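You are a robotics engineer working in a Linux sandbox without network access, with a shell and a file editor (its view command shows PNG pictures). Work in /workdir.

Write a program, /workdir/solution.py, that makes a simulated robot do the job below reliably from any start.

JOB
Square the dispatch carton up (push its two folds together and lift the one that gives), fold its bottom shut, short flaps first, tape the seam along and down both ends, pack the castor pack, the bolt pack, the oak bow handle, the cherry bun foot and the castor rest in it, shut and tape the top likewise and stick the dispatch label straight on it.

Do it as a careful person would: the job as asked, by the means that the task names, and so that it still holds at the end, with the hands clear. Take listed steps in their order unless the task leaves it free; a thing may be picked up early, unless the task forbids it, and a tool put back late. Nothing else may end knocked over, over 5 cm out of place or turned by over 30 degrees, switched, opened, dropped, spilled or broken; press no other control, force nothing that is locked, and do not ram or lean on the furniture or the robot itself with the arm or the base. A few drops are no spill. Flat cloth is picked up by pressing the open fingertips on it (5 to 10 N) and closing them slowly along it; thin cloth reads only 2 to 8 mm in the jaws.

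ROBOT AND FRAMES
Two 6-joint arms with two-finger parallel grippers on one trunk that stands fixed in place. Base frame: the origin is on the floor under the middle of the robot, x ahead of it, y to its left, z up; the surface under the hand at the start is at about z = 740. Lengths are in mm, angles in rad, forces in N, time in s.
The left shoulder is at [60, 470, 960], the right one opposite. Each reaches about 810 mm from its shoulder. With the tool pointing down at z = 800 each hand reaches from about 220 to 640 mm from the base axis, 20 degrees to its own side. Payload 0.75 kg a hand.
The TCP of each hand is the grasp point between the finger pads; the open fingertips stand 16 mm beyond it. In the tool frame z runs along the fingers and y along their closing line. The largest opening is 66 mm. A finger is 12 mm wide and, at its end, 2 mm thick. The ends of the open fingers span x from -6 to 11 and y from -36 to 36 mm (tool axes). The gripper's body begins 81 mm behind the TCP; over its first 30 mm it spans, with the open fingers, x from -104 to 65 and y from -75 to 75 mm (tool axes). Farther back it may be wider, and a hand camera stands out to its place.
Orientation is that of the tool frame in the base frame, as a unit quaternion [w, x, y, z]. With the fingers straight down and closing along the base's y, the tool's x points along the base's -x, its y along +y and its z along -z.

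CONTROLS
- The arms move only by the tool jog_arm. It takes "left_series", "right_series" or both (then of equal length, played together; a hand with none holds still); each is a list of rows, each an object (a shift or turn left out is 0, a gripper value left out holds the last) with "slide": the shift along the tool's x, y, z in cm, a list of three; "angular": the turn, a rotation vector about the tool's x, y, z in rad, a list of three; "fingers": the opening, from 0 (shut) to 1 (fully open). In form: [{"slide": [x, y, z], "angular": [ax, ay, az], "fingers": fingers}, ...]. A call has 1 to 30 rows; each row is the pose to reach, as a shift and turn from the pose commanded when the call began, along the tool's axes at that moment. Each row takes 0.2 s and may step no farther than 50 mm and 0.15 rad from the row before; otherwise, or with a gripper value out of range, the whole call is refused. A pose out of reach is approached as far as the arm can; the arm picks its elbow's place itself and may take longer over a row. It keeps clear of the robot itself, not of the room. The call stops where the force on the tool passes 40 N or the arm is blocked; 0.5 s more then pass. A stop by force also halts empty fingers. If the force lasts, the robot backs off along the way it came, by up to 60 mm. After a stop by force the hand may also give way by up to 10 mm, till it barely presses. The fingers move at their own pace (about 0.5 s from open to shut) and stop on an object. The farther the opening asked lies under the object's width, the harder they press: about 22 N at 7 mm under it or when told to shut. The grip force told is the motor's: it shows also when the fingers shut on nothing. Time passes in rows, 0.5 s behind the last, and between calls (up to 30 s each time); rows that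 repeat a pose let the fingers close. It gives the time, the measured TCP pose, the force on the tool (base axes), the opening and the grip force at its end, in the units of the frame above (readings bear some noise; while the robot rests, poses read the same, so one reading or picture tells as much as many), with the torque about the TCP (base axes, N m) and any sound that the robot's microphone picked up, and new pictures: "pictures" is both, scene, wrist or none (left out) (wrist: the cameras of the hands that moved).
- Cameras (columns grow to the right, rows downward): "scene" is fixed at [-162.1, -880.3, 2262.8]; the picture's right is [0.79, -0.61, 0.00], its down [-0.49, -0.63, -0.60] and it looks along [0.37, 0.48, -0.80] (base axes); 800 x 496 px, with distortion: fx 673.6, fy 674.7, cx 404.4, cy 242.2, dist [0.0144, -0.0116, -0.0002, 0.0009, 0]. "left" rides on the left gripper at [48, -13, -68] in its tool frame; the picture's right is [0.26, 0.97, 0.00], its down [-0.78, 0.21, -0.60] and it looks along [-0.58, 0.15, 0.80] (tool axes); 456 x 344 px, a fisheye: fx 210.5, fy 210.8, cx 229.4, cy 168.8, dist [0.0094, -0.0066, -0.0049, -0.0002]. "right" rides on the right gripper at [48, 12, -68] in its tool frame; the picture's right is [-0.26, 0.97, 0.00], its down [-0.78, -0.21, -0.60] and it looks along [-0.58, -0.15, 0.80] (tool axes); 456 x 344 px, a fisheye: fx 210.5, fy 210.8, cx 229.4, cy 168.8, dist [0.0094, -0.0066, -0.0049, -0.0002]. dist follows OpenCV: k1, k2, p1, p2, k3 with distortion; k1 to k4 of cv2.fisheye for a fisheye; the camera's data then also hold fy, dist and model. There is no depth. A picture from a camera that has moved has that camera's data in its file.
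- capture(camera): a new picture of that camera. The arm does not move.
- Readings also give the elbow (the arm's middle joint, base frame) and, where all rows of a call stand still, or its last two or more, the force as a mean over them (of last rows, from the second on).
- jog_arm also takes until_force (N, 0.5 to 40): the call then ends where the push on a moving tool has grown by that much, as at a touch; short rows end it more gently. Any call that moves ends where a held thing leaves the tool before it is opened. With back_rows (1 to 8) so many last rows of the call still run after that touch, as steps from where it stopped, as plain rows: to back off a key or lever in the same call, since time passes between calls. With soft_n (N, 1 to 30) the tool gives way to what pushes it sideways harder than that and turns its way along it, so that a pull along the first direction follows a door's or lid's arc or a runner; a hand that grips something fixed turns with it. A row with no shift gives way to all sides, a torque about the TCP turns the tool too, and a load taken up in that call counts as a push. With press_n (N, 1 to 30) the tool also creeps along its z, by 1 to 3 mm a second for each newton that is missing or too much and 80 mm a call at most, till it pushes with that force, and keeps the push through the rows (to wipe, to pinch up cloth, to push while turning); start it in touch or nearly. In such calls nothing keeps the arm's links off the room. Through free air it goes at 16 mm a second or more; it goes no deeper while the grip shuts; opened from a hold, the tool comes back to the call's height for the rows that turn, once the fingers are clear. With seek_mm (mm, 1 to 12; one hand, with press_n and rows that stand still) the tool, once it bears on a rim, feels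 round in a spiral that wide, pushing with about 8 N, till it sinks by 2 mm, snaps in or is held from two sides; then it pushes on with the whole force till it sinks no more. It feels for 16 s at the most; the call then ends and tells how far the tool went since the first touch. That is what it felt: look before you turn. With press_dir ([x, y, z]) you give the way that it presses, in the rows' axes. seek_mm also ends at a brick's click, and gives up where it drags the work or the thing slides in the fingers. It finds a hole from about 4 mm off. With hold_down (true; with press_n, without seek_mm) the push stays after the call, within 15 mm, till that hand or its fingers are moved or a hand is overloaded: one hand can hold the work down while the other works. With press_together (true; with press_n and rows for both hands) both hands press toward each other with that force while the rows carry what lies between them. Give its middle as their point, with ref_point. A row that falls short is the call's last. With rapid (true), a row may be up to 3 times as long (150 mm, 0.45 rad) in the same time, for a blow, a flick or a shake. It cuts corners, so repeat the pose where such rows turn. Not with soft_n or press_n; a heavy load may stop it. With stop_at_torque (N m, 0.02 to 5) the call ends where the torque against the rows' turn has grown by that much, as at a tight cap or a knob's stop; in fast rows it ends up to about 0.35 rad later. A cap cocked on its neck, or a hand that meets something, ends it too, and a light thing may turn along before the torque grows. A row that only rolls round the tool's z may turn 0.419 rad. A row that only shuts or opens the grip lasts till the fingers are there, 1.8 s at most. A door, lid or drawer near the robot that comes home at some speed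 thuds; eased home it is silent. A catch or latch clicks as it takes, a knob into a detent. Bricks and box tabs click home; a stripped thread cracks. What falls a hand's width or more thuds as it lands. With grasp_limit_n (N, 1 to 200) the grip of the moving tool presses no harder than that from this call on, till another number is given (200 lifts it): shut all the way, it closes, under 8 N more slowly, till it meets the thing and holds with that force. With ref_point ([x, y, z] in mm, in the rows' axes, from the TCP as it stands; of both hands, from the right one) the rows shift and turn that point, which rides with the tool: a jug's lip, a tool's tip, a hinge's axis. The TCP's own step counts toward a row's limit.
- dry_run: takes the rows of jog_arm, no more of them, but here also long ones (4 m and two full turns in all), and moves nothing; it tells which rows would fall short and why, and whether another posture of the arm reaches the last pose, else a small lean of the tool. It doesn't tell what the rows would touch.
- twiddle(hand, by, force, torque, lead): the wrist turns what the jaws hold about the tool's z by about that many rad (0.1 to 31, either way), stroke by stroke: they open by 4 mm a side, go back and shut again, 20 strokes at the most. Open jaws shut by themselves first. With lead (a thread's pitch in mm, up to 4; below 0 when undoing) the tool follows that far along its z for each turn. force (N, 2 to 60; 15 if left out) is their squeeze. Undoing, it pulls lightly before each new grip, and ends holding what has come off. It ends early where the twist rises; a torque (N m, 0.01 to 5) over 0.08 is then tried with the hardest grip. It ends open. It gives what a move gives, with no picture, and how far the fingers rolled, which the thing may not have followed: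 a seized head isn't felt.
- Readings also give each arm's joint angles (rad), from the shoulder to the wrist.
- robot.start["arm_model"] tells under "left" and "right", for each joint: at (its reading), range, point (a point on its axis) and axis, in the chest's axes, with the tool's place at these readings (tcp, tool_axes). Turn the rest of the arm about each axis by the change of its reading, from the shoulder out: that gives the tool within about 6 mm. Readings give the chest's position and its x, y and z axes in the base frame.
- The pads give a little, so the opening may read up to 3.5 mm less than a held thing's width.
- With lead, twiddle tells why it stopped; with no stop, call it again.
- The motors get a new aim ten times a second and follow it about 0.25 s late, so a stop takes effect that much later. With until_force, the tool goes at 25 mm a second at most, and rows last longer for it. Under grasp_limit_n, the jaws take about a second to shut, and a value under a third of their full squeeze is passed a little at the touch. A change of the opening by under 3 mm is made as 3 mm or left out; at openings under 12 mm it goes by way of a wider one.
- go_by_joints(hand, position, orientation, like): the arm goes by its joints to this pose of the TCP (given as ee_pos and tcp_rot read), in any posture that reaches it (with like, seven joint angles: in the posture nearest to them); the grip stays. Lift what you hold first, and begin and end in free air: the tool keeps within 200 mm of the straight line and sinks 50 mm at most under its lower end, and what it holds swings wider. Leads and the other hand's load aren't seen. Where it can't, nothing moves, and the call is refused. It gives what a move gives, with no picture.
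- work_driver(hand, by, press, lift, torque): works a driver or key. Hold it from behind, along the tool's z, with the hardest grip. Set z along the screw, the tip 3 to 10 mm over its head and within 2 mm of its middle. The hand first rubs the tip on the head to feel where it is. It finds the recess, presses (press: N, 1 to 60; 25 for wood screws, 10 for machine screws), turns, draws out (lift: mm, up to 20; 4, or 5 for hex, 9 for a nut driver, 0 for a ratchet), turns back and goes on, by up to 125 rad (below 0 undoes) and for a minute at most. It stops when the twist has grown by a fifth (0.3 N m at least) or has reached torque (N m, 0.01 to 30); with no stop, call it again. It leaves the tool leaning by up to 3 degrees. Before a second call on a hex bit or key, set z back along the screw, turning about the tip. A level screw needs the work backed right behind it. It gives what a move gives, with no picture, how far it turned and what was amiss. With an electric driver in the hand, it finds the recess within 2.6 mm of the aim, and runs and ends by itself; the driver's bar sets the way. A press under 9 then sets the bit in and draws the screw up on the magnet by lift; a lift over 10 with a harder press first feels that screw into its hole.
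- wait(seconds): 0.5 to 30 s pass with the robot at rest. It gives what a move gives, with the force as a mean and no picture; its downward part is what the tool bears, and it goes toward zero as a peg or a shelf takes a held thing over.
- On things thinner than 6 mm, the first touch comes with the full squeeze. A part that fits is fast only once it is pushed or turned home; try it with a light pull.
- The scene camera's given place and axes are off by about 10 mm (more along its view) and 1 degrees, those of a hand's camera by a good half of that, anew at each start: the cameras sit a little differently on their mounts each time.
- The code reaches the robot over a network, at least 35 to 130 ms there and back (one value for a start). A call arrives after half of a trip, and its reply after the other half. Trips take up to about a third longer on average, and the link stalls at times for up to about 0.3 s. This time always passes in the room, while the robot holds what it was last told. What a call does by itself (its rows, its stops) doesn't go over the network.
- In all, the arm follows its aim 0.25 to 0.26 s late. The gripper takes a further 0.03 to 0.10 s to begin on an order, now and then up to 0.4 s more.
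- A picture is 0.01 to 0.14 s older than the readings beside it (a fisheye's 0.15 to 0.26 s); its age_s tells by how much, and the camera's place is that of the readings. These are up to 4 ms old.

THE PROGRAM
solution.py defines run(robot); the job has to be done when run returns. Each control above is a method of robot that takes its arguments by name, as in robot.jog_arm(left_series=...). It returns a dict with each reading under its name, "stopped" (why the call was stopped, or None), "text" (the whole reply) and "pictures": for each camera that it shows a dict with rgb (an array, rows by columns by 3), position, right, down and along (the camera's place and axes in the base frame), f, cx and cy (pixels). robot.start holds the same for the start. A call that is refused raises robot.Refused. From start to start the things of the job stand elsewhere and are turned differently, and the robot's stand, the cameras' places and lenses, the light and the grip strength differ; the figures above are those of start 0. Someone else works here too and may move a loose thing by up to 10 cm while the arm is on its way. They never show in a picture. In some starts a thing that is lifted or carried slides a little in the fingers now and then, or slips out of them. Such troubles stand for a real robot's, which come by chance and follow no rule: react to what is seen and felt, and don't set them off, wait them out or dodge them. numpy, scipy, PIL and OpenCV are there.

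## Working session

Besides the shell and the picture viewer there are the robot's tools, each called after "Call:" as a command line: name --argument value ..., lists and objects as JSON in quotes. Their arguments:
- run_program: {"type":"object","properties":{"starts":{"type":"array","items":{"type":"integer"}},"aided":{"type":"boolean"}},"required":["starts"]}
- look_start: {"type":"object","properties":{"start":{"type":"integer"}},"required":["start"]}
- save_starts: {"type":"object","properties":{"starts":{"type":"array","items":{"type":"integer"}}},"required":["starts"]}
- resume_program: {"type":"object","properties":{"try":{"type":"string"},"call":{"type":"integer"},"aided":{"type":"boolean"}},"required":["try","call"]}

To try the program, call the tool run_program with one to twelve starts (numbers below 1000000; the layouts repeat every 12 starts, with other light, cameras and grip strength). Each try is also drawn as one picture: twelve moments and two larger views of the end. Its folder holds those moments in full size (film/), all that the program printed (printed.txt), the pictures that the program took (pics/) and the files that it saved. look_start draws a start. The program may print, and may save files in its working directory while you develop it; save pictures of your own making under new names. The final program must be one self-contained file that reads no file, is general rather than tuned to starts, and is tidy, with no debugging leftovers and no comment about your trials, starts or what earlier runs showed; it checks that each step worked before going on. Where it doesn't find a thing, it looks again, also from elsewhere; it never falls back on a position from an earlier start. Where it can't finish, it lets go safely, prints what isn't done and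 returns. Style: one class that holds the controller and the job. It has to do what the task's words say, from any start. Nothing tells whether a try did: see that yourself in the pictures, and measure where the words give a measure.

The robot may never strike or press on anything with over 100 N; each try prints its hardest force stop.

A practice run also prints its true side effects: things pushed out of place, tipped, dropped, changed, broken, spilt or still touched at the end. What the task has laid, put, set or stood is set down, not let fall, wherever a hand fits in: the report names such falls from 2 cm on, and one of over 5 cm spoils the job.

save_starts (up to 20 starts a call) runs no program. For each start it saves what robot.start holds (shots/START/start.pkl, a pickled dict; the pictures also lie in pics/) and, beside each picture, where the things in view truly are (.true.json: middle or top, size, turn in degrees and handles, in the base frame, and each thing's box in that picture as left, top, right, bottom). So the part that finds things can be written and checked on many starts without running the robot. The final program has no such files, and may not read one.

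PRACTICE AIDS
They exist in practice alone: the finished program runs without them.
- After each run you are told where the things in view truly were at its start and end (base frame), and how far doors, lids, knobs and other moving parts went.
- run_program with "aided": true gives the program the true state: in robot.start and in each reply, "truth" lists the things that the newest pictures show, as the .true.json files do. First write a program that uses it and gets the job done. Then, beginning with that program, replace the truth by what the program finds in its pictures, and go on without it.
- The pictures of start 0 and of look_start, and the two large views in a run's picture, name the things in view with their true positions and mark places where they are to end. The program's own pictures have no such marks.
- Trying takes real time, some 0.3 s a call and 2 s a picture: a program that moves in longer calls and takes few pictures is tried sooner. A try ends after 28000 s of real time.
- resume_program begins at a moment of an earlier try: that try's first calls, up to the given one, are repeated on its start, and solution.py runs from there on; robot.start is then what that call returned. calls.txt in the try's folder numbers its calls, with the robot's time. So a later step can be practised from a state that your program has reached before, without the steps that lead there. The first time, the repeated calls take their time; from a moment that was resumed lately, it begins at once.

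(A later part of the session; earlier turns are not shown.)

```bash
cd /workdir && cat dev/p1.py dev/p2.py
```

```text
class CartonJob:
    """The controller of both arms and the job that they do."""

    def __init__(self, robot):
        self.robot = robot
        self.now = dict(robot.start)
        self.offset = {h: np.zeros(6) for h in HANDS}     # joint zeros, rad
        self.mount = {h: np.zeros(6) for h in HANDS}      # camera mount errors, mm and mrad
        self.lead = {h: np.zeros(6) for h in HANDS}       # friction that is being made up for
        self.trim = {h: np.zeros(6) for h in HANDS}
        self.load = {h: None for h in HANDS}              # weight in N and its place in the tool
        self.carried = {h: [] for h in HANDS}             # outline of the load, in the tool
        self.contact = {h: np.zeros(3) for h in HANDS}    # where in the tool a push acts
        self.box = vec(440, -40, 90)                      # x, y and heading of the carton's seam
        self.rack = 0.0                                   # by how much it is out of square
        self.roll = None                                  # about the seam; 0 is upright, None flat
        self.bends = np.zeros((2, 2))                     # bottom and top: short and long flaps
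        self.spots = {}                                   # where the items were last seen
        self.lens, self.sent, self.plan, self.goal = {}, {}, {}, {}
        for h in HANDS:
            self.lens[h] = self.as_view(h, robot.start["pictures"][h])
            self.take_as_is(h)
        self.init_job()

    # ------------------------------------------------------------ readings

    def read_pose(self, h):
        w, x, y, z = self.now[h + "_tcp_rot"]
        return vec(*self.now[h + "_ee_pos"]), Rotation.from_quat([x, y, z, w]).as_matrix()

    def read_joints(self, h):
        told = np.delete(vec(*self.now[h + "_joint angles"]), 2)
        return self.nearest(h, *self.read_pose(h), told, strict=False)

    def joints(self, h):
        q = self.read_joints(h)
        return q + self.offset[h] + FLEX * forward(h, q)[3]

    def pose(self, h):
        """Where the TCP truly is."""
        return forward(h, self.joints(h))[:2]

    def tip(self, h):
        p, R = self.pose(h)
        return p + TIP * R[:, 2]

    def width(self, h):
        return float(self.now[h + "_grip_width"])

    def force(self, h):
        return vec(*self.now[h + "_force"])

    @property
    def rim(self):
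        """Height of the standing carton's upper flaps when they are shut."""
        return CENTRE_HEIGHT[self.roll] + 51

    @property
    def solids(self):
        return carton(np.r_[self.box, self.rack], self.roll, self.bends)

    @property
    def bulk(self):
        """Half length, half width and height of the room that the carton takes."""
        if self.roll is None:
            return np.zeros(3)
        return np.abs((np.vstack(self.solids) - vec(*self.box[:2], TABLE)) @ Rz(self.box[2])).max(0)

    # ------------------------------------------------------------ motion

    @staticmethod
    def nearest(h, p, R, q, strict=True):
        found = [q + wrap(k - q, 2 * np.pi) for k in inverse(h, p, R)]
        if found:
            return min(found, key=lambda k: np.abs(k - q).sum())
        if strict:
            raise Trouble(f"the {h} hand cannot reach {np.round(p)}")
        return q

    def take_as_is(self, h):
        """After a stop the robot holds the measured pose: plan on from there."""
        q = self.read_joints(h)
        self.sent[h] = forward(h, q - SAG * forward(h, q)[3])[:2]
        self.plan[h] = self.joints(h)
        opening = self.goal[h][2] if h in self.goal else FULL_OPEN
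        self.goal[h] = (*self.pose(h), opening, np.zeros(3))
        self.lead[h] = np.zeros(6)

    def command(self, h, q, push):
        """The pose to ask for so that the soft joints come to q and the tool pushes so."""
        _, R, J, weight = forward(h, q)
        self.lead[h] = np.clip(self.lead[h] + 3 * (q - self.plan[h]), -FRICTION, FRICTION)
        self.plan[h] = q
        wrench = np.r_[push, np.cross(R @ self.contact[h], push) / 1000]
        if self.load[h]:
            newton, place = self.load[h]
            wrench = wrench + newton * np.r_[Z, np.cross(R @ place, Z) / 1000]
        q = q - self.offset[h] - (FLEX + SAG) * weight + J.T @ wrench / STIFFNESS
        q = np.clip(q + self.lead[h] + self.trim[h], JOINT_LOW + 0.02, JOINT_HIGH - 0.02)
        return forward(h, q)[:2]

    def call(self, name, **args):
        reply = getattr(self.robot, name)(**args)
        self.now.update(reply)
        return reply

    def play(self, paths, hold=0, **options):
        """Run rows (p, R, opening, push) of true poses; tells whether they ran to the end."""
        count = max(len(path) for path in paths.values()) + hold
        solved = {}
        for h, path in paths.items():
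            q, solved[h] = self.plan[h], []
            for way in path + path[-1:] * (count - len(path)):
                q = self.nearest(h, way[0], way[1], q)
                if joint_margin(q - self.offset[h]) < -0.03:
                    raise Trouble(f"the {h} arm cannot turn far enough at {np.round(way[0])}")
                solved[h].append((q, way))
        rows = {h: [] for h in paths}
        last = {h: self.sent[h] for h in paths}
        for k in range(count):
            poses = {h: self.command(h, solved[h][k][0], solved[h][k][1][3]) for h in paths}
            n = max(self.steps(last[h], poses[h], 49, 0.148) for h in paths)
            for h in paths:
                self.goal[h] = solved[h][k][1]
                rows[h] += [(*self.between(last[h], poses[h], (i + 1) / n), self.goal[h][2])
                            for i in range(n)]
            last = poses
        for k in range(0, len(next(iter(rows.values()))), 30):
            series = {}
            for h in paths:
                p0, R0 = self.sent[h]
                series[h + "_series"] = [
                    {"slide": (R0.T @ (p - p0) / 10).tolist(), "angular": rotvec(R0.T @ R).tolist(),
                     "fingers": float(np.clip(g / FULL_OPEN, 0, 1))} for p, R, g in rows[h][k:k + 30]]
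            reply = self.call("jog_arm", **series, **options)
            for h in paths:
                self.sent[h] = rows[h][k:k + 30][-1][:2]
            if reply["stopped"]:
                for h in paths:
                    self.take_as_is(h)
                return False
        for h in paths:
            self.plan[h] = self.nearest(h, *self.goal[h][:2], self.joints(h))
        return True

    @staticmethod
    def steps(a, b, shift, turn):
        return max(1, int(np.ceil(max(norm(b[0] - a[0]) / shift, norm(rotvec(b[1] @ a[1].T)) / turn))))

    @staticmethod
    def between(a, b, k):
        return a[0] + k * (b[0] - a[0]), rot(k * rotvec(b[1] @ a[1].T)) @ a[1]

    def move(self, ways, step=36, **options):
        """Straight lines through waypoints (p, R, opening, push); the hands keep in step.
        An opening that is left out stays as it is, a push that is left out is none."""
        paths, last = {h: [] for h in ways}, {h: self.goal[h] for h in ways}
        for k in range(max(len(w) for w in ways.values())):
            ahead = {}
            for h, w in ways.items():
                p, R, g, push = (*w[min(k, len(w) - 1)], None, None)[:4]
                ahead[h] = (vec(*p), R, last[h][2] if g is None else g,
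                            np.zeros(3) if push is None else vec(*push))
            n = max(max(self.steps(last[h], ahead[h], step, min(0.12, step / 150)),
                        int(norm(ahead[h][3] - last[h][3]) * 2 / step)) for h in ways)
            for h, (_, _, g, push) in ahead.items():
                paths[h] += [(*self.between(last[h], ahead[h], i / n), g,
                              last[h][3] + (push - last[h][3]) * i / n) for i in range(1, n + 1)]
            last = ahead
        return self.play(paths, **options)

    def make_up(self, h, along=(1, 1, 0)):
        """Add what the hand has fallen short of its goal to all further commands."""
        miss = (self.goal[h][0] - self.pose(h)[0]) * along / 1000
        self.trim[h] += np.linalg.lstsq(forward(h, self.plan[h])[2], np.r_[miss, 0, 0, 0], rcond=0.02)[0]

    def posture(self, h, ways):
        """How well the arm can run through poses, and the joint angles to begin with."""
        best, route = (-9.0, None), ways[:1]
        for a, b in zip(ways, ways[1:]):
            n = self.steps(a, b, 60, 0.2)
            route += [self.between(a, b, k / n) for k in range(1, n + 1)]
        for first in inverse(h, *ways[0][:2]):
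            q, margin = first, 0.25
            for way in route:
                reached = self.nearest(h, way[0], way[1], q, strict=False)
                margin, q = min(margin, joint_margin(reached - self.offset[h]) - 9 * (reached is q)), reached
            merit = margin - 0.03 * np.abs(first - self.plan[h]).max() - 0.02 * abs(first[3])
            best = max(best, (merit, first), key=lambda b: b[0])
        return best

    def clearance(self, h, postures):
        """How far a hand and what it carries stay from the carton and the things on the table."""
        shape = np.vstack([HAND_OUTLINE, *self.carried[h]])
        points = np.vstack([p + shape @ R.T for p, R, _, _ in (forward(h, q) for q in postures)])
        return min(gap(points, self.box, self.bulk), points[:, 2].min() - TABLE - 65)

    def swing(self, ways, **options):
        """Go through free air, along lines of the joints that arch over what is in the way,
        to each hand's first waypoint, in the posture that suits the further ones."""
        arcs, n = {}, 1
        for h, way in ways.items():
            start, end = self.plan[h], self.posture(h, way)[1]
            if end is None or joint_margin(end) < 0:
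                raise Trouble(f"the {h} hand cannot reach {np.round(way[0][0])}")
            wanted = min(25, self.clearance(h, (start, end)) - 3)
            for arch in np.arange(0, 0.61, 0.1):
                def arc(k, start=start, end=end, arch=arch):
                    return start + (end - start) * k - vec(0, arch, 0, 0, 0, 0) * np.sin(np.pi * k)
                if self.clearance(h, map(arc, np.linspace(0, 1, 16))) > wanted:
                    break
            probe = [forward(h, arc(k / 8)) for k in range(9)]
            n = max(n, int(np.abs(end - start).max() / 0.2) + 1,
                    *(-(-self.steps(a, b, 44 / 20, 0.135 / 20) * 8 // 20) for a, b in zip(probe, probe[1:])))
            arcs[h] = arc, (*way[0], self.goal[h][2])[2]
        return self.play({h: [(*forward(h, arc(k / n))[:2], opening, np.zeros(3)) for k in range(1, n + 1)]
                          for h, (arc, opening) in arcs.items()}, **options)

    def grip(self, openings, rows=3, **options):
        return self.play({h: [(*self.goal[h][:2], g, self.goal[h][3])] * rows
                          for h, g in openings.items()}, **options)

    def jump(self, h, p, R):
        """The robot's own joint move, which also makes the commanded pose known."""
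        q = self.posture(h, [(p, R)])[1]
        self.sent[h] = self.command(h, q, np.zeros(3))
        self.goal[h] = (p, R, self.goal[h][2], np.zeros(3))
        x, y, z, w = Rotation.from_matrix(self.sent[h][1]).as_quat().tolist()
        reply = self.call("go_by_joints", hand=h, position=self.sent[h][0].tolist(),
                          orientation=[w, x, y, z], like=np.insert(q, 2, 0).tolist())
        if reply["stopped"]:
            self.take_as_is(h)

    # ------------------------------------------------------------ cameras

    def as_view(self, h, picture):
        p, R = self.read_pose(h)
        view = {k: picture[k] for k in ("rgb", "f", "fy", "cx", "cy", "dist")}
        looks = np.array([picture["right"], picture["down"], picture["along"]], float).T
        u, _, w = np.linalg.svd(R.T @ looks)
        q = self.read_joints(h)
        view.update(hand=h, q=q + FLEX * forward(h, q)[3], opening=self.width(h),
                    seat=(R.T @ (vec(*picture["position"]) - p), u @ w))
        return view

    def look(self, h):
        return self.as_view(h, self.call("capture", camera=h)["pictures"][h])

    def view_pose(self, h, target, eye, head, up=10):
        """Tool pose that has the camera at eye, with target a little over the picture's middle
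        and the picture's lower edge toward the heading."""
        place, looks = self.lens[h]["seat"]
        R = axes(target - eye, Rz(head) @ X) @ Rx(-up) @ looks.T
        return eye - R @ place, R

    def seat(self, view, mount=None):
        """The camera in its tool's frame."""
        cam = dict(view, p=view["seat"][0], R=view["seat"][1])
        return nudged(cam, self.mount[view["hand"]] if mount is None else mount)

    def camera(self, view, offset=None, mount=None):
        """The camera in the base frame."""
        h = view["hand"]
        p, R = forward(h, view["q"] + (self.offset[h] if offset is None else offset))[:2]
        cam = self.seat(view, mount)
        return dict(cam, p=p + R @ cam["p"], R=R @ cam["R"])

    def clear_part(self, view):
        """The part of a picture that is inside the lens circle and not behind the fingers."""
        v, u = np.indices(view["rgb"].shape[:2])
        lit = np.hypot(u - view["cx"], v - view["cy"]) < 1.04 * view["f"]
        return (lit & ~fill(self.seat(view), finger_solids(view["opening"]), 3)).astype(float)

    # ------------------------------------------------------------ calibration

    def find_fingers(self, views):
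        """Camera place in the tool, from the open fingers, which stay dark in all pictures."""
        image = -gaussian_filter(np.max([v["rgb"][..., 0] for v in views], 0).astype(float), 0.6)
        cam, (P, T, N), mask = self.seat(views[0], np.zeros(6)), finger_edges(), np.ones_like(image)
        shifts = grid(*[np.arange(-16, 16.1, 2)] * 3)
        best = shifts[contrast(cam, image, mask, P[::3] - shifts[:, None], T[::3], N[::3], 3).argmax()]
        return resect(nudged(cam, np.r_[best, 0, 0, 0]), image, mask, (P, T, N), (6, 4, 2),
                      vec(5, 5, 5, 10, 10, 10))

    def find_flat(self, view):
        """Rough x, y and turn of the flat carton anywhere on the table."""
        cam, image, mask = self.camera(view), tinted(view["rgb"], TAN), self.clear_part(view)
        image = gaussian_filter(np.clip(image, 0, 110), 3)
        spots = grid(np.arange(250, 650, 12), np.arange(-200, 280, 12), [TABLE])
        best = []
        for turn in range(-48, 49, 6):
            P, T, N = placed([a[::3] for a in flat_edges()], 0, Rz(turn))
            score = contrast(cam, image, mask, P + spots[:, None], T, N, 6)
            best.append((score.max(), *spots[score.argmax()][:2], turn))
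        return vec(*max(best)[1:])

    def sight_flat(self, view, flat):
        """The camera's pose as the flat carton shows it, in the carton's frame."""
        cam, image, mask = self.camera(view), tinted(view["rgb"], TAN), self.clear_part(view)
        C = Rz(flat[2])
        cam.update(p=C.T @ (cam["p"] - vec(*flat[:2], TABLE)), R=C.T @ cam["R"])
        P, T, N = (a[::2] for a in flat_edges())
        turns = grid(*[np.arange(-175, 176, 35)] * 3)
        turned = np.einsum("kji,nj->kni", Rotation.from_rotvec(turns / 1000).as_matrix(), P - cam["p"])
        score = contrast(cam, gaussian_filter(np.clip(image, 0, 110), 2), mask, turned + cam["p"], T, N, 5)
        return max((resect(nudged(cam, np.r_[0, 0, 0, turns[k]]), image, mask, flat_edges(),
                           (12, 8, 4, 3), vec(15, 15, 15, 50, 50, 50)) for k in np.argsort(-score)[:3]),
                   key=lambda sight: sight[2])

    def adjust(self, fingers, sights, flat):
        """Joint zeros, camera mounts and the carton's place that suit all sightings best."""
        def whiten(information, spread):
            covariance = np.linalg.inv(information + 1e-6 * np.eye(6)) + np.diag(spread ** 2)
            return np.linalg.inv(np.linalg.cholesky(covariance))

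        def miss(cam, seen, p=0, C=np.eye(3)):
            return np.r_[C.T @ (cam["p"] - p) - seen["p"], rotvec(C.T @ cam["R"] @ seen["R"].T) * 1000]

        tips = {h: whiten(fingers[h][1], vec(0.7, 0.7, 0.7, 4, 4, 4)) for h in HANDS}
        weights = [whiten(sight[1], vec(2, 2, 2, 5, 5, 5)) for sight in sights]
        spread = np.tile(np.r_[np.radians([1.5, 1.2, 1.2, 3, 3, 3]) * 1000, 5, 5, 5, 10, 10, 10], 2)

        def errors(x):
            own = dict(zip(HANDS, x[:24].reshape(2, 2, 6)))
            out = [x[:24] / spread, (x[24:] - flat) / 500]
            out += [tips[h] @ miss(self.seat(fingers[h][0], own[h][1]), fingers[h][0]) for h in HANDS]
            for (seen, _, _), weight in zip(sights, weights):
                zeros, mount = own[seen["hand"]]
                out.append(weight @ miss(self.camera(seen, zeros / 1000, mount), seen,
                                        vec(*x[24:26], TABLE), Rz(x[26])))
            return np.concatenate(out)

        start = np.concatenate([np.r_[self.offset[h] * 1000, self.mount[h]] for h in HANDS] + [flat])
        fit = least_squares(errors, start, loss="soft_l1", f_scale=2, max_nfev=8, diff_step=None)
        for h, (zeros, mount) in zip(HANDS, fit.x[:24].reshape(2, 2, 6)):
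            self.offset[h], self.mount[h] = zeros / 1000, mount
        return fit.x[24:], np.abs(fit.fun[39:]).reshape(-1, 6).max(1)

    def calibrate_from(self, views):
        fingers = {h: self.find_fingers([v for v in views if v["hand"] == h]) for h in HANDS}
        flat, _ = self.adjust(fingers, [], np.zeros(3))
        flat, sights, misfit = self.find_flat(views[0]), [], [np.inf]
        for view in views:
            sight = self.sight_flat(view, flat)
            if sight[2] > 0.6:
                sights.append(sight)
                flat, misfit = self.adjust(fingers, sights, flat)
        if any(sum(s[0]["hand"] == h for s in sights) < 3 for h in HANDS) or np.median(misfit) > 3:
            return None
        return flat

    def calibrate(self):
        """Look at the flat carton from several sides: that gives its place and the arms' errors."""
        for h in HANDS:
            try:
                self.jump(h, self.pose(h)[0] + 30 * Z, DOWN)
            except self.robot.Refused:
                pass
        target = vec(440, -40, TABLE)
        for higher in (0, 25, -20):
            views = []
            for pair in zip(VIEWS, VIEWS[::-1]):
                self.swing({h: [self.view_pose(h, target, vec(x, y * SIDE[h], z + higher), head * SIDE[h])]
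                            for h, (x, y, z, head) in zip(HANDS, pair)}, hold=1)
                views += [self.look(h) for h in HANDS]
                if len(views) == 2:
                    flat = self.find_flat(views[0])
                    target = vec(*flat[:2], TABLE) - 85 * Rz(flat[2]) @ Y
            flat = self.calibrate_from(views)
            if flat is not None:
                return flat
        raise Trouble("the flat carton was not found")


    # ------------------------------------------------------------ looking

    def sight(self, h):
        view = self.look(h)
        return dict(self.camera(view), mask=self.clear_part(view))

    def peek(self, target, eyes, up=15):
        """Pictures of a target from each hand's eye point, with the hand turned as suits its arm."""
        def pose(h):
            poses = [self.view_pose(h, target, eyes[h], head, up) for head in range(-135, 136, 15)]
            return max(poses, key=lambda pose: self.posture(h, [pose])[0] - 0.1 * pose[1][2, 2] + min(
                0, gap(pose[0] + HAND_OUTLINE @ pose[1].T, self.box, self.bulk) - 40) / 50)

        self.swing({h: [(*pose(h), self.goal[h][2] if len(self.carried[h]) else FULL_OPEN)] for h in eyes}, hold=1)
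        return [self.sight(h) for h in eyes]

    def fit_box(self, cams, far=True):
        """Bring what is known of the carton's pose into line with pictures; tells how well it fits."""
        def model(x):
            return carton(x, self.roll, self.bends)

        best = (np.r_[self.box, self.rack], 0)
        for span, turn in ((30, 8), (120, 32))[:1 + far]:
            x = np.r_[self.box, self.rack]
            x = search(cams, model, x, TAN, span, np.linspace(-turn, turn, 9))
            x = search(cams, model, x, TAN, 18, (-4, -2, 0, 2, 4))
            loose = 0.1 if self.bends[0, 1] > 80 else 10
            best = max(best, fit(cams, model, x, TAN, vec(30, 30, 10, loose)), key=lambda b: b[1])
            if best[1] > 0.7:
                break
        self.showfit(cams, model, best)
        if best[1] > 0.5:
            self.box, self.rack = best[0][:3], best[0][3]
        return best[1] > 0.5

    def find_box(self, hands=HANDS):
        for back, side, high in ((70, 200, 170), (20, 260, 120), (120, 240, 200)):
            top = vec(*self.box[:2], TABLE + self.bulk[2])
            eyes = {h: top + vec(-back, side * SIDE[h], high) for h in hands}
            if self.fit_box(self.peek(top - self.bulk[2] / 2 * Z, eyes)):
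                return
        raise Trouble("the carton is not where and how it should be")
```

```bash
cd /workdir && cat dev/p3.py dev/p4.py
```

```text
    # ------------------------------------------------------------ squaring up

    def at_fold(self, y, z, lean, push=(0, 0), opening=0):
        """The right-hand fingertip on the line along which the flat carton is pushed."""
        C = Rz(self.flat[2])
        tip = vec(-25, y + opening / 2 * cosd(lean), z + opening / 2 * sind(lean))
        return at_tip(vec(*self.flat[:2], TABLE) + C @ tip, C @ Rx(lean) @ DOWN, opening, C @ vec(0, *push))

    def on_line(self, h):
        return (Rz(-self.flat[2]) @ (self.tip(h) - vec(*self.flat[:2], TABLE)))[1:]

    def fit_flat(self, cams, span):
        flat, share = self.locate(cams, flat_solids, self.flat, TAN, span, 24)
        self.P('   flat', flat, share, [self.locate([c], flat_solids, flat, TAN, 30, 0)[0] - flat for c in cams])
        if share > 0.55:
            self.flat = flat
        return share > 0.55

    def look_for_flat(self):
        for back, high in ((110, 1100), (60, 1040), (150, 1140)):
            middle = vec(*self.flat[:2], TABLE) - 85 * Rz(self.flat[2]) @ Y
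            eyes = {h: vec(middle[0] - back, middle[1] + 190 * SIDE[h], high) for h in HANDS}
            if self.fit_flat(self.peek(middle, eyes), 120):
                return
        raise Trouble("the flat carton was not found")

    def make_room(self):
        """Rake the flat carton's right end nearer where the tape roll is in the right hand's way."""
        h, roll = "right", gun_solids(self.find_gun())[0].mean(0)
        for _ in range(3):
            C, origin = Rz(self.flat[2]), vec(*self.flat[:2], TABLE)
            x, y, _ = C.T @ (roll - origin)
            self.P('   roll', x, y)
            if np.hypot(x + 25, min(0, y + 365)) > 66:
                return
            R = leaning(self.flat[2] + 10, 22)
            ways = [at_tip(origin + C @ vec(along, -245, up), R, 0, (0, 0, -push)) for along, up, push in (
                (160, 110, 0), (160, 20, 0), (160, 2, 0), (155, 2, 2), (x + 78, 2, 2), (x + 88, 8, 0), (x + 88, 110, 0))]
            self.swing({h: ways})
            self.move({h: ways[1:]}, step=15)
            self.look_for_flat()

    def break_folds(self, force, height):
        """Push the two folds together and lift the right one; tells whether it gave."""
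        at = self.at_fold
        for _ in range(3):
            before = self.flat
            self.swing({"left": [at(131, 100, -12), at(128, 0, -30)], "right": [at(-303, 100, 20)]}, hold=1)
            if not self.fit_flat([self.sight(h) for h in HANDS], 30):
                self.look_for_flat()
            elif norm(self.flat - before) < 15:
                break
        self.move({"left": [at(131, 20, -12)], "right": [at(-301, 20, 20)]})
        self.move({"left": [at(130, 4, -14), at(128, 2, -30), at(128, 0, -30, (0, -4))],
                   "right": [at(-300, 4, 20), at(-300, 2, 20), at(-300, 0, 20, (0, -4))]}, step=8)
        stop, low = self.on_line("left"), self.on_line("right")[1] + height
        self.P('   table', self.on_line("left"), self.on_line("right"))
        self.move({"left": [at(*stop, -30, (0, -0.7 * force))], "right": [at(-300, low, 20)]}, step=10)
        fold = stop[0] - 413
        self.move({"left": [at(*stop, -30, (-0.8 * force, -0.7 * force))],
                   "right": [at(fold, low, 20), at(fold, low, 20, (force, 0)),
                             at(fold + 2, 25, 16, (force, 1)), at(fold + 5, 45, 2, (force, 1))]}, step=8)
        self.show('lift'); self.P('   ', self.on_line("left"), self.on_line("right"))
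        self.flat = self.flat + Rz(self.flat[2]) @ Y * (self.on_line("left")[0] - 123)

        def raised(angle, push, lean):
            return at(-125 - WIDTH * cosd(angle), 7 + WIDTH * sind(angle), lean, (push, 0))

        self.move({"left": [at(123, stop[1], -30, (-8, -9))],
                   "right": [raised(25, 11, 15), raised(40, 9, 25)]}, step=15)
        self.show('40'); self.P('   ', self.on_line("left"), self.on_line("right"))
        gave = 360 < self.on_line("left")[0] - self.on_line("right")[0] < 388
        if gave:
            self.move({"left": [at(123, stop[1], -30, (-6, -8))], "right": [raised(55, 3, 30)]}, step=15)
        self.move({"left": [at(123, stop[1], -30, (-2, -4))],
                   "right": [raised(40, 2, 25), raised(20, 0, 15), at(-305, 70, 12), at(-305, 100, 12)]}, step=20)
        return gave

    def bend_folds(self):
        """Hook the raised fold and take it over the top and well past square, for it springs back."""
        at, lean = self.at_fold, 12
        low = self.on_line("left")[1]

        def hook(angle, push=(0, 0), slid=0, up=0, back=0):
            tipped = np.interp(angle, [110, 160], [lean, 0])
            hang = FULL_OPEN * sind(tipped)
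            y = -LENGTH / 2 - WIDTH * cosd(angle) - BOARD * min(1, 1 / np.tan(np.radians(angle / 2)))
            y += hang * (np.tan(np.radians(tipped)) - np.tan(np.radians(max(0, angle - 90))))
            return at(y + slid - back, 7 + WIDTH * sind(angle) - hang + up, tipped, push, FULL_OPEN)

        shift = max(range(-110, -171, -10), key=lambda slid: slid / 1000 + min(
            self.posture("left", [at(123 + slid, 0, -42)])[0], self.posture("right", [hook(133, slid=slid)])[0]))
        self.move({"right": [hook(12, up=60, back=15), hook(12, back=15), hook(12)]}, step=20)
        self.move({"left": [at(123, low, -30, (-6, -6))],
                   "right": [hook(13, (8, 0)), hook(20, (8, 0)), hook(40, (7, 0)), hook(55, (6, -1))]}, step=15)
        self.show('hook55')
        slides = [(62, -45), (70, -110), (80, (shift - 110) / 2), (90, shift)]
        self.move({"left": [at(123 + slid, low + 2, -30 if angle < 75 else -42, (-4, 0))
                            for angle, slid in slides],
                   "right": [hook(angle, (4, -3), slid) for angle, slid in slides]}, step=15)
        self.move({"right": [hook(90, (2, -8), shift)]}, step=15)
        self.show('90')
        self.move({"left": [at(150 + shift, 30, -42), at(100, 100, -42), at(200, 150, -30)]})
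        self.move({"right": [hook(angle, (0, -5), shift) for angle in np.linspace(90, 133, 6)]}, step=20)
        self.show('133')
        self.call("wait", seconds=15)
        self.move({"right": [hook(angle, (0, -2), shift) for angle in (125, 115, 105, 97)]
                   + [hook(95, slid=shift, up=40, back=15), hook(95, slid=shift - 60, up=70)]}, step=25)
        self.box = vec(*(self.flat[:2] + shift * (Rz(self.flat[2]) @ Y)[:2]), self.flat[2] + 90)
        self.roll = 90

    def square_up(self):
        self.flat = self.calibrate()
        self.make_room()
        for force, height in ((20, 8), (24, 6), (24, 10), (28, 8)):
            if self.break_folds(force, height):
                self.bend_folds()
                self.find_box()
                return
            self.move({"left": [self.at_fold(130, 100, -20)]}, step=20)
            self.look_for_flat()
        raise Trouble("the folds did not give")

    # ------------------------------------------------------------ carrying the carton

    def both(self, *ways, **options):
        """Move through waypoints that are each given for the same hands."""
        return self.move({h: [w[h] for w in ways] for h in ways[0]}, **options)

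    def carry(self, stages, spot, tilt, opening, force=7):
        """Press both hands on the end walls, at a spot (across, up), and take the carton through
        stages (middle, heading, roll about the seam, push downward)."""
        def hand(h, spin, stage, force=0, out=0, up=0):
            middle, head, roll, down = stage
            a, b, c = (Rz(head) @ Rx(roll)).T
            inward = -SIDE[h] * a
            R = axes(inward * cosd(tilt) + c * sind(tilt), spin * np.cross(c, inward))
            if not opening:
                R = Rz(min(0, 110 - head)) @ R
            tip = middle - inward * (LENGTH / 2 + 3 + out) + spot[0] * b + spot[1] * c + up * Z
            return at_tip(tip, R, opening, force * inward - down * Z)

        def route(h, spin):
            return [hand(h, spin, stages[0], out=35, up=50)] + [hand(h, spin, stage) for stage in stages]

        def merit(h, spin):
            lowest = min((p + HAND_OUTLINE @ R.T)[:, 2].min() for p, R, *_ in route(h, spin))
            return self.posture(h, route(h, spin))[0] + min(0, lowest - TABLE - 55) / 100

        def hands(stage, **how):
            return {h: hand(h, spins[h], stage, **how) for h in HANDS}

        spins = {h: max((1, -1), key=lambda spin: merit(h, spin)) for h in HANDS}
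        self.swing({h: route(h, spins[h]) for h in HANDS})
        self.both(hands(stages[0], out=20))
        self.both(hands(stages[0]), hands(stages[0], force=force), step=10)
        self.both(*[hands(stage, force=force) for stage in stages[1:-1]], step=25)
        self.both(hands(stages[-1], force=force), step=8)
        self.box = vec(*stages[-1][0][:2], stages[-1][1])
        self.both(hands(stages[-1]), hands(stages[-1], out=15), hands(stages[-1], out=30, up=40), step=15)

    def blend(self, place, k, height):
        """Middle and heading of the carton a part of the way to another place."""
        x, y, head = self.box + k * (place - self.box)
        return vec(x, y, TABLE + height), head

    def tumble(self):
        """Tip the carton a quarter turn away from the robot, over an edge that stays on the
        table, and bring it back to MIDDLE."""
        start = self.roll
        edge, spot, tilt = {90: (vec(0, -88, REACH), (52, 0), 8), 180: (vec(0, 88, REACH), (-52, 0), 8),
                            270: (vec(0, 88, -53), (-52, 42), -14)}[start]
        pivot = vec(440, MIDDLE[1], TABLE)
        arc = [(pivot - Rz(90) @ Rx(roll) @ edge, 90, roll) for roll in range(start, start + 91, 10)]
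        before, after = arc[0][0][2] - TABLE, arc[-1][0][2] - TABLE
        stages = [(*self.blend(vec(*arc[0][0][:2], 90), k, before + up), start, 0)
                  for k, up in ((0, 0), (0, 8), (0.5, 8), (1, 8))]
        stages += [(*stage, 1.5) for stage in arc]
        stages += [(vec(x, MIDDLE[1], TABLE + after + up), 90, start + 90, 0)
                   for x, up in ((arc[-1][0][0], 6), (MIDDLE[0], 6), (MIDDLE[0], 0))]
        self.carry(stages, spot, tilt, 44)
        self.roll = (start + 90) % 360
        self.find_box()

    def shift(self, place, force=7):
        """Slide the standing carton to another place."""
        spot, tilt = (-22, 8) if self.roll else (38, -14)
        stages = [(*self.blend(place, k, CENTRE_HEIGHT[self.roll] + up), self.roll, 0)
                  for k, up in ((0, 0), (0, 8), (0.33, 8), (0.67, 8), (1, 8), (1, 0))]
        self.carry(stages, (0, spot), tilt, 0, force)
        self.find_box()

    # ------------------------------------------------------------ flaps

    def finger(self, point, R, opening=0, push=(0, 0, 0)):
        """Fingertips at a point of the standing carton's frame (along, across, up)."""
        S = Rz(self.box[2])
        return at_tip(vec(*self.box[:2], TABLE) + S @ vec(*point), S @ R, opening, S @ vec(*push))

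    def fold_short_flaps(self, seconds=6, far=160, first=0):
        """Take both short flaps well past level, so that they spring back to it."""
        def at(angle, out=0, up=0, force=1):
            radius = np.interp(angle, [0, 90], [60, 48])
            along = LENGTH / 2 - radius * sind(angle) + 6 * cosd(angle) + out
            high = self.rim - 4 + radius * cosd(angle) + 6 * sind(angle) + up
            push = force * min(3.5, angle / 14)
            lean = np.interp(angle, [0, 90, 140, 160], [42, 32, 15, 3])
            return {h: self.finger((SIDE[h] * along, 0, high), leaning(90 + 90 * SIDE[h], lean, -135 * SIDE[h]), 0,
                                   (-SIDE[h] * push * cosd(angle), 0, -push * sind(angle))) for h in HANDS}

        ways = [at(first, 35, first / 2)] + [at(angle) for angle in range(first, far + 1, 10)]
        self.swing({h: [w[h] for w in ways] for h in HANDS})
        self.both(*ways[1:], step=15)
        self.call("wait", seconds=seconds)
        self.show('140')
        self.both(at(115, force=0.5), at(90, 0, 10, 0), at(90, 20, 35, 0), at(90, 90, 110, 0), step=25)
        self.bends[int(not self.roll), 0] = 89

    def fold_long_flaps(self):
        """The right hand holds the carton by one long flap while the left creases the other, and
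        the left holds it down while the right creases its own."""
        def at(h, inward, up, angle=0, push=0):
            R = leaning(-90, 35, 90) if h == "right" else Rx(18) @ leaning(180, 30)
            return self.finger((SIDE[h] * 18, SIDE[h] * (inward - WIDTH / 2), self.rim + up), R, 0,
                               push * vec(0, SIDE[h] * cosd(angle), -sind(angle)))

        def hold(up, opening):
            return self.finger((-25, WIDTH / 2 + 2, self.rim + 58 + up), leaning(0, 0, 180), opening)

        def crease(h):
            for way in ((8, 66, 10, 3), (28, 64, 27, 3.7), (45, 53, 45, 3.7), (57, 38, 60, 3.7), (61, 22, 75, 4)):
                self.move({h: [at(h, *way)]}, step=15)
                self.make_up(h)
            self.move({h: [at(h, 60, 6, 90, 5), at(h, 60, 5, 90, 11)]}, step=10)
            self.show('flat')

        self.swing({"left": [at("left", -30, 125), at("left", 60, 5)], "right": [hold(70, 50), at("right", 60, 5)]})
        self.move({"left": [at("left", -25, 66)], "right": [hold(0, 50)]})
        self.grip({"right": 0}, 4)
        crease("left")
        self.move({"right": [hold(0, 30)] * 2 + [hold(45, 30), at("right", -35, 110), at("right", -25, 66)]})
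        crease("right")
        self.call("wait", seconds=3)
        self.trim = {h: np.zeros(6) for h in HANDS}
        self.move({h: [at(h, 55, 10, 90, 3), at(h, 35, 45), at(h, 0, 110)] for h in HANDS}, step=20)
        self.bends[int(not self.roll), 1] = 52
```

```bash
cd /workdir && cat dev/p5.py dev/p6.py
```

```text
    # ------------------------------------------------------------ taping

    def locate(self, cams, model, x, tint, span, turn):
        """Pose of a thing on the table within a span and a turn from x, and how well it fits."""
        if self.roll is not None:
            cams = [dict(cam, mask=cam["mask"] * ~fill(cam, self.solids, 5)) for cam in cams]
        if span > 40:
            x = search(cams, model, x, tint, span, np.arange(-turn, turn + 1, 8))
        x = search(cams, model, x, tint, 30, range(-8, 9, 4))
        return fit(cams, model, x, tint, vec(20, 20, 10), (8, 4, 3), 5)

    def find_thing(self, name, model, tint, places):
        """Look for a thing of the table's right part at one place after the other."""
        for x, y in places:
            eye = vec(np.clip(x - 40, 330, 500), y, 1090)
            cams = self.peek(vec(x, y, TABLE + 40), {"right": eye}, 18)
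            spot, share = max((self.locate(cams, model, vec(x + ahead, y, 0), tint, 120, 48)
                               for ahead in (-70, 70)), key=lambda found: found[1])
            self.P('   find', name, spot, share)
            if share > 0.65:
                return spot
        raise Trouble(f"the {name} was not found")

    def find_gun(self):
        return self.find_thing("tape gun", gun_solids, TAN, ((450, -350), (540, -330), (380, -400), (480, -480)))

    def take_gun(self):
        h, gun = "right", self.find_gun()

        def grasp():
            return vec(*gun[:2], TABLE + 31), leaning(gun[2], 33, 180)

        p, R = grasp()
        self.swing({h: [(p + 130 * Z - 30 * X, R, 50), (p, R)]}, hold=1)
        gun, share = self.locate([self.sight(h)], gun_solids, gun, TAN, 30, 0)
        self.P('   near', gun, share)
        p, R = self.gun_rest = grasp()
        self.move({h: [(p + 40 * Z - 14 * X, R), (p, R)]}, step=20)
        self.grip({h: 0}, 4)
        self.load[h] = (5.5, R.T @ Rz(gun[2]) @ vec(55, 20, 0))
        self.move({h: [(p + 30 * Z, R)]}, step=8)
        self.move({h: [(p + vec(0, -30, 200), R)]}, step=15)
        self.hold_gun_at(vec(0, -2, 55, 0))
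        self.measure_gun()

    @staticmethod
    def gun_in_tool(x):
        """Place and axes of the gripped gun: x tells how far it has slid ahead and across, and its
        angles to the fingers and to their pads."""
        A = Ry(x[2]) @ np.column_stack([Z, -Y, X]) @ Rz(x[3])
        return A @ vec(x[0], 0, x[1]), A

    def hold_gun_at(self, x):
        p, A = self.gun_in_tool(x)
        self.gun, self.gun_grip = (p + A @ ROLLER, A), x
        self.contact["right"], self.carried["right"] = self.gun[0], p + GUN_OUTLINE @ A.T

    def measure_gun(self):
        def model(x):
            p, A = self.gun_in_tool(x)
            return [p + solid @ A.T for solid in GUN]

        view = self.look("right")
        cam = dict(self.seat(view), mask=self.clear_part(view))
        x, share = max((fit([cam], model, self.gun_grip + (0, 0, turn, 0), TAN, vec(5, 5, 5, 2), (20, 10, 5), 3)
                        for turn in (0, -8, 8)), key=lambda found: found[1])
        self.P('   in hand', x, share); self.showgun('measured')
        if share > 0.5:
            self.hold_gun_at(x)

    def put_gun_back(self):
        h, (p, R) = "right", self.gun_rest
        self.swing({h: [(p + vec(0, -30, 200), R), (p, R)]})
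        self.move({h: [(p + 40 * Z, R)]}, step=20)
        self.move({h: [(p, R)]}, step=8)
        self.load[h], self.carried[h], self.contact[h] = None, [], np.zeros(3)
        self.grip({h: 0}, 2)
        self.grip({h: 50})
        self.move({h: [(p + 40 * Z - 14 * X, R), (p + 150 * Z - 30 * X, R)]}, step=20)

    def roller(self, along, up, lean, push=(0, 0)):
        """The gun with its roller over the seam; it leans forward and pushes (along, up)."""
        roller, A = self.gun
        S = Rz(self.box[2])
        R = S @ Rz(180) @ Ry(-lean) @ np.column_stack([-Z, X, -Y]) @ A.T
        p = vec(*self.box[:2], TABLE) + S @ vec(along, 0, self.rim + up)
        return p - R @ roller, R, 0, S @ vec(push[0], 0, push[1])

    def tape(self):
        """Up one end, along the seam and down the other end, where leaning the gun back cuts."""
        def astride(up, push=0):
            return self.finger((45 + up / 5, 0, self.rim + 6 + up), leaning(180, 33), FULL_OPEN, (0, 0, -push))

        def aside(up, push=0):
            return self.finger((45, -62, self.rim + 4 + up), Rx(35) @ leaning(180, 25), 0, (0, 0, -push))

        def roll(*ways, step=10):
            self.move({"right": [self.roller(*way) for way in ways]}, step=step)
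            self.showgun(ways[-1])

        self.swing({"left": [astride(85), astride(0), aside(0)]})
        self.move({"left": [astride(50)]})
        self.make_up("left")
        self.move({"left": [astride(30, 2), astride(0, 9), astride(0, 14)]}, step=10)
        self.bends[int(not self.roll)] = 90
        self.swing({"right": [self.roller(*way) for way in (
            (-200, 0, -35), (-135, -60, -35), (-120, 16, -5), (-60, 13, 20), (60, 13, 25), (135, -48, 62))]})
        self.measure_gun()
        roll((-160, -56, -35), step=20)
        roll((-135, -54, -35), (-135, -52, -35, (8, 1)))
        roll((-135, -45, -35, (8, 3)), (-135, -6, -25, (7, 3)), (-134, 12, -15, (3, 3)), (-124, 16, -5, (2, -1)))
        roll((-114, 13, 5, (2, -8)), (-95, 13, 15, (2, -14)), (-65, 13, 20, (2, -14)))
        self.move({"left": [astride(0), astride(20), aside(25), aside(5)]}, step=20)
        self.move({"left": [aside(0, 4), aside(0, 15)]}, step=10)
        roll((0, 13, 22, (2, -14)), (60, 13, 25, (2, -13)), (100, 13, 35, (2, -11)), step=15)
        roll((114, 13, 48, (2, -7)), (128, 8, 58, (0, -4)), (135, 0, 62, (-3, -4)), (135, -8, 62, (-9, -2)))
        roll((135, -50, 62, (-9, -2)))
        roll((135, -52, 48, (-7, -1)), (135, -53, 42, (-7, -1)), (136, -55, 36, (-6, -1)))
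        roll((165, -50, 35), (185, 30, 35), step=20)
        self.trim["left"] = np.zeros(6)
        self.move({"left": [aside(0), aside(30), aside(120)]}, step=25)


    # ------------------------------------------------------------ packing

    def fit_item(self, cams, item, x, span):
        def model(x):
            return lying(item.shape, x)

        x = search(cams, model, x, item.tint, span, [0] if item.round else range(0, 180, 12))
        return fit(cams, model, x, item.tint, vec(20, 20, 0.1 if item.round else 20), (6, 3), 4)

    def survey(self, items):
        """Look over the table's left part till the first of these items is found."""
        spots, cams = grid(np.arange(200, 800, 8), np.arange(-150, 620, 8), [TABLE + 25]), []
        spots = spots[[gap(spot[None], self.box, self.bulk) > 15 for spot in spots]]
        self.spots = {}
        for target, eye in (((430, 330), (390, 330, 1100)), ((600, 260), (500, 260, 1080)),
                            ((350, 250), (330, 300, 1060)), ((480, 450), (420, 430, 1080)),
                            ((620, 80), (500, 180, 1100)), ((250, 120), (280, 220, 1080))):
            cam, = self.peek(vec(*target, TABLE), {"left": vec(*eye)}, 18)
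            cams.append(dict(cam, mask=cam["mask"] * ~fill(cam, self.solids, 5)))
            if len(cams) < 2:
                continue
            for item in items:
                score = np.max([sample(tinted(c["rgb"], item.tint, 2) * c["mask"], project(c, spots))
                                for c in cams], 0)
                found = [(None, 0.66 - 0.03 * len(cams))]
                while len(found) < 12 and score.max() > 35:
                    peak = spots[score.argmax()]
                    score[np.linalg.norm(spots - peak, axis=1) < 45] = 0
                    found.append(self.fit_item(cams, item, np.r_[peak[:2], 0], item.size[0] / 2))
                self.spots[item.name] = max(found, key=lambda f: f[1])[0]
            if self.spots[items[0].name] is not None:
                return
        raise Trouble(f"the {items[0].name} was not found")

    def best_grasp(self, item, spot):
        """How good the best grasp of an item is, its two poses above and round the item, and where
        the middle of the item's underside then lies in the tool."""
        high = 10 + min(12, item.size[2] / 3)
        others = [(self.spots[other.name], other.size * (0.5, 0.5, 1)) for other in ITEMS
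                  if other is not item and self.spots.get(other.name) is not None]
        options = []
        for head in spot[2] + np.arange(0, 360, 20 if item.round else 180):
            for side in (0,) if item.round else (0, -12, 12):
                R = Rz(head) @ Rx(side) @ leaning(0, item.lean)
                p = vec(*spot[:2], TABLE + high) - 6 * R[:, 2]
                ways, hand = [(p - 75 * R[:, 2], R), (p, R)], p + HAND_OUTLINE @ R.T
                room = min([20, gap(hand, self.box, self.bulk), *(gap(hand, *other) for other in others)])
                merit = self.posture("left", ways)[0]
                options.append((merit - abs(side) / 200 + (room - 20) / 100, merit > 0.03, ways))
        _, possible, ways = max(options, key=lambda option: option[0] + option[1])
        return possible, ways, 6 * Z - high * leaning(0, item.lean)[2]

    def pull_closer(self, item, spot, far):
        """Bring an item from the edge of the reach to where the hand can take it from above: a pack
        that lies crosswise is raked by its far edge, anything else is gripped."""
        h, out = "left", heading(spot[:2] - shoulder("left")[:2])
        askew = 0 if item.round else wrap(spot[2] - out, 180)
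        rake = item.size[1] > 30 and abs(askew) > 50
        turn = wrap(askew + 90, 180) if rake else askew - np.clip(askew, -30, 30) * (item.size[1] < 30)
        ahead, back = Rz(out + turn) @ X, -far * Rz(out) @ X
        tip = vec(*spot[:2], TABLE + 12) + rake * (ahead * (item.size[1] / 2 + 4) + (item.size[2] - 12) * Z)
        for lean in range(12, 41, 2):
            R = Rz(out + turn) @ Rx(-min(10, lean - 12) * sind(turn)) @ leaning(0, lean)
            if self.posture(h, [at_tip(tip + 45 * Z, R), at_tip(tip, R)])[0] > 0.05:
                break
        self.P('pull', item.name, rake, lean, turn, far)
        opening, push = (36, -4 * Z) if rake else (FULL_OPEN, None)
        self.swing({h: [at_tip(tip + 90 * Z - 25 * ahead, R, opening), at_tip(tip, R), at_tip(tip + back, R)]})
        self.move({h: [at_tip(tip + 45 * Z, R)]}, step=20)
        self.move({h: [at_tip(tip, R, opening, push)]}, step=12)
        if not rake:
            self.grip({h: 0}, 4)
        self.move({h: [at_tip(tip + back, R, None, push)]}, step=12)
        self.grip({h: opening})
        self.move({h: [at_tip(tip + back + 90 * Z, R)]}, step=20)
        self.spots[item.name] = spot + back

    def pick(self, item):
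        """Take an item; gives the middle of its underside in the tool, or None when that failed."""
        h, spot = "left", self.spots[item.name]
        for _ in range(4):
            possible, ways, sole = self.best_grasp(item, spot)
            if not possible:
                home = unit(shoulder(h) * (1, 1, 0) - spot * (1, 1, 0))
                far = next((far for far in range(10, 200, 10) if self.best_grasp(item, spot + far * home)[0]), 150)
                self.pull_closer(item, spot, far + 15)
                spot = self.spots[item.name]
                continue
            self.swing({h: [(*ways[0], FULL_OPEN), ways[1]]}, hold=1)
            before = spot
            spot, share = self.fit_item([self.sight(h)], item, spot, 36)
            if share < 0.45:
                return None
            if norm(spot[:2] - before[:2]) < 15:
                break
        possible, (above, (p, R)), sole = self.best_grasp(item, spot)
        if not possible or norm(rotvec(R @ self.goal[h][1].T)) > 1:
            self.spots[item.name] = spot
            return None
        self.move({h: [above, (p, R)]}, step=15)
        self.grip({h: 0}, 4)
        self.carried[h] = sole + grid([-55, 55], [-25, 25], [0])
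        self.move({h: [(p + 60 * Z, R)]}, step=15)
        return sole if self.width(h) > 6 else None

    def stow(self, item, sole):
        """Set the held item down in the carton; tells whether it was still in the hand there."""
        h, (along, across, base), half = "left", item.place, item.size[1] / 2
        rail = vec(0, 0, -96) - sole
        tilt = min(range(36), key=lambda t: abs(norm(rail) * sind(t) + half * (1 - cosd(t)) - abs(across)))

        def way(k, up, opening=0):
            R = Rx(k * tilt * np.sign(across)) @ leaning(180, 12 + k * (item.lean - 12))
            bottom = vec(k * along, -(R @ rail)[1], FLOOR + base + half * sind(tilt) + up)
            return self.finger(bottom + R @ (TIP * Z - sole), R, opening)

        over = self.rim + FLAP + 20 - base
        p, R = self.goal[h][:2]
        home = shoulder(h)[:2] - p[:2]
        self.move({h: [(vec(*(p[:2] + unit(home) * max(0, norm(home) - 480)), way(0, over)[0][2]), R)]}, step=25)
        self.fit_box([self.sight("right")])
        self.swing({h: [way(0, over), way(1, 0)]})
        self.move({h: [way(1, 95 - base)]}, step=15)
        self.make_up(h)
        self.move({h: [way(1, 20), way(1, -3)]}, step=10)
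        held = self.width(h) > 6
        opening = min(FULL_OPEN, self.width(h) + 12)
        self.grip({h: opening})
        self.carried[h] = []
        self.move({h: [way(1, 50, opening), way(1, 95 - base, opening), way(0, over, opening)]}, step=15)
        self.trim[h] = np.zeros(6)
        self.P(self.n, item.name, IT(self))
        return held

    def pack(self):
        for k, item in enumerate(ITEMS):
            for attempt in range(5):
                if attempt or self.spots.get(item.name) is None:
                    self.survey(ITEMS[k:])
                sole = self.pick(item)
                if sole is not None and self.stow(item, sole):
                    break
                self.carried["left"] = []
            else:
                raise Trouble(f"the {item.name} could not be packed")
            self.spots[item.name] = None
```

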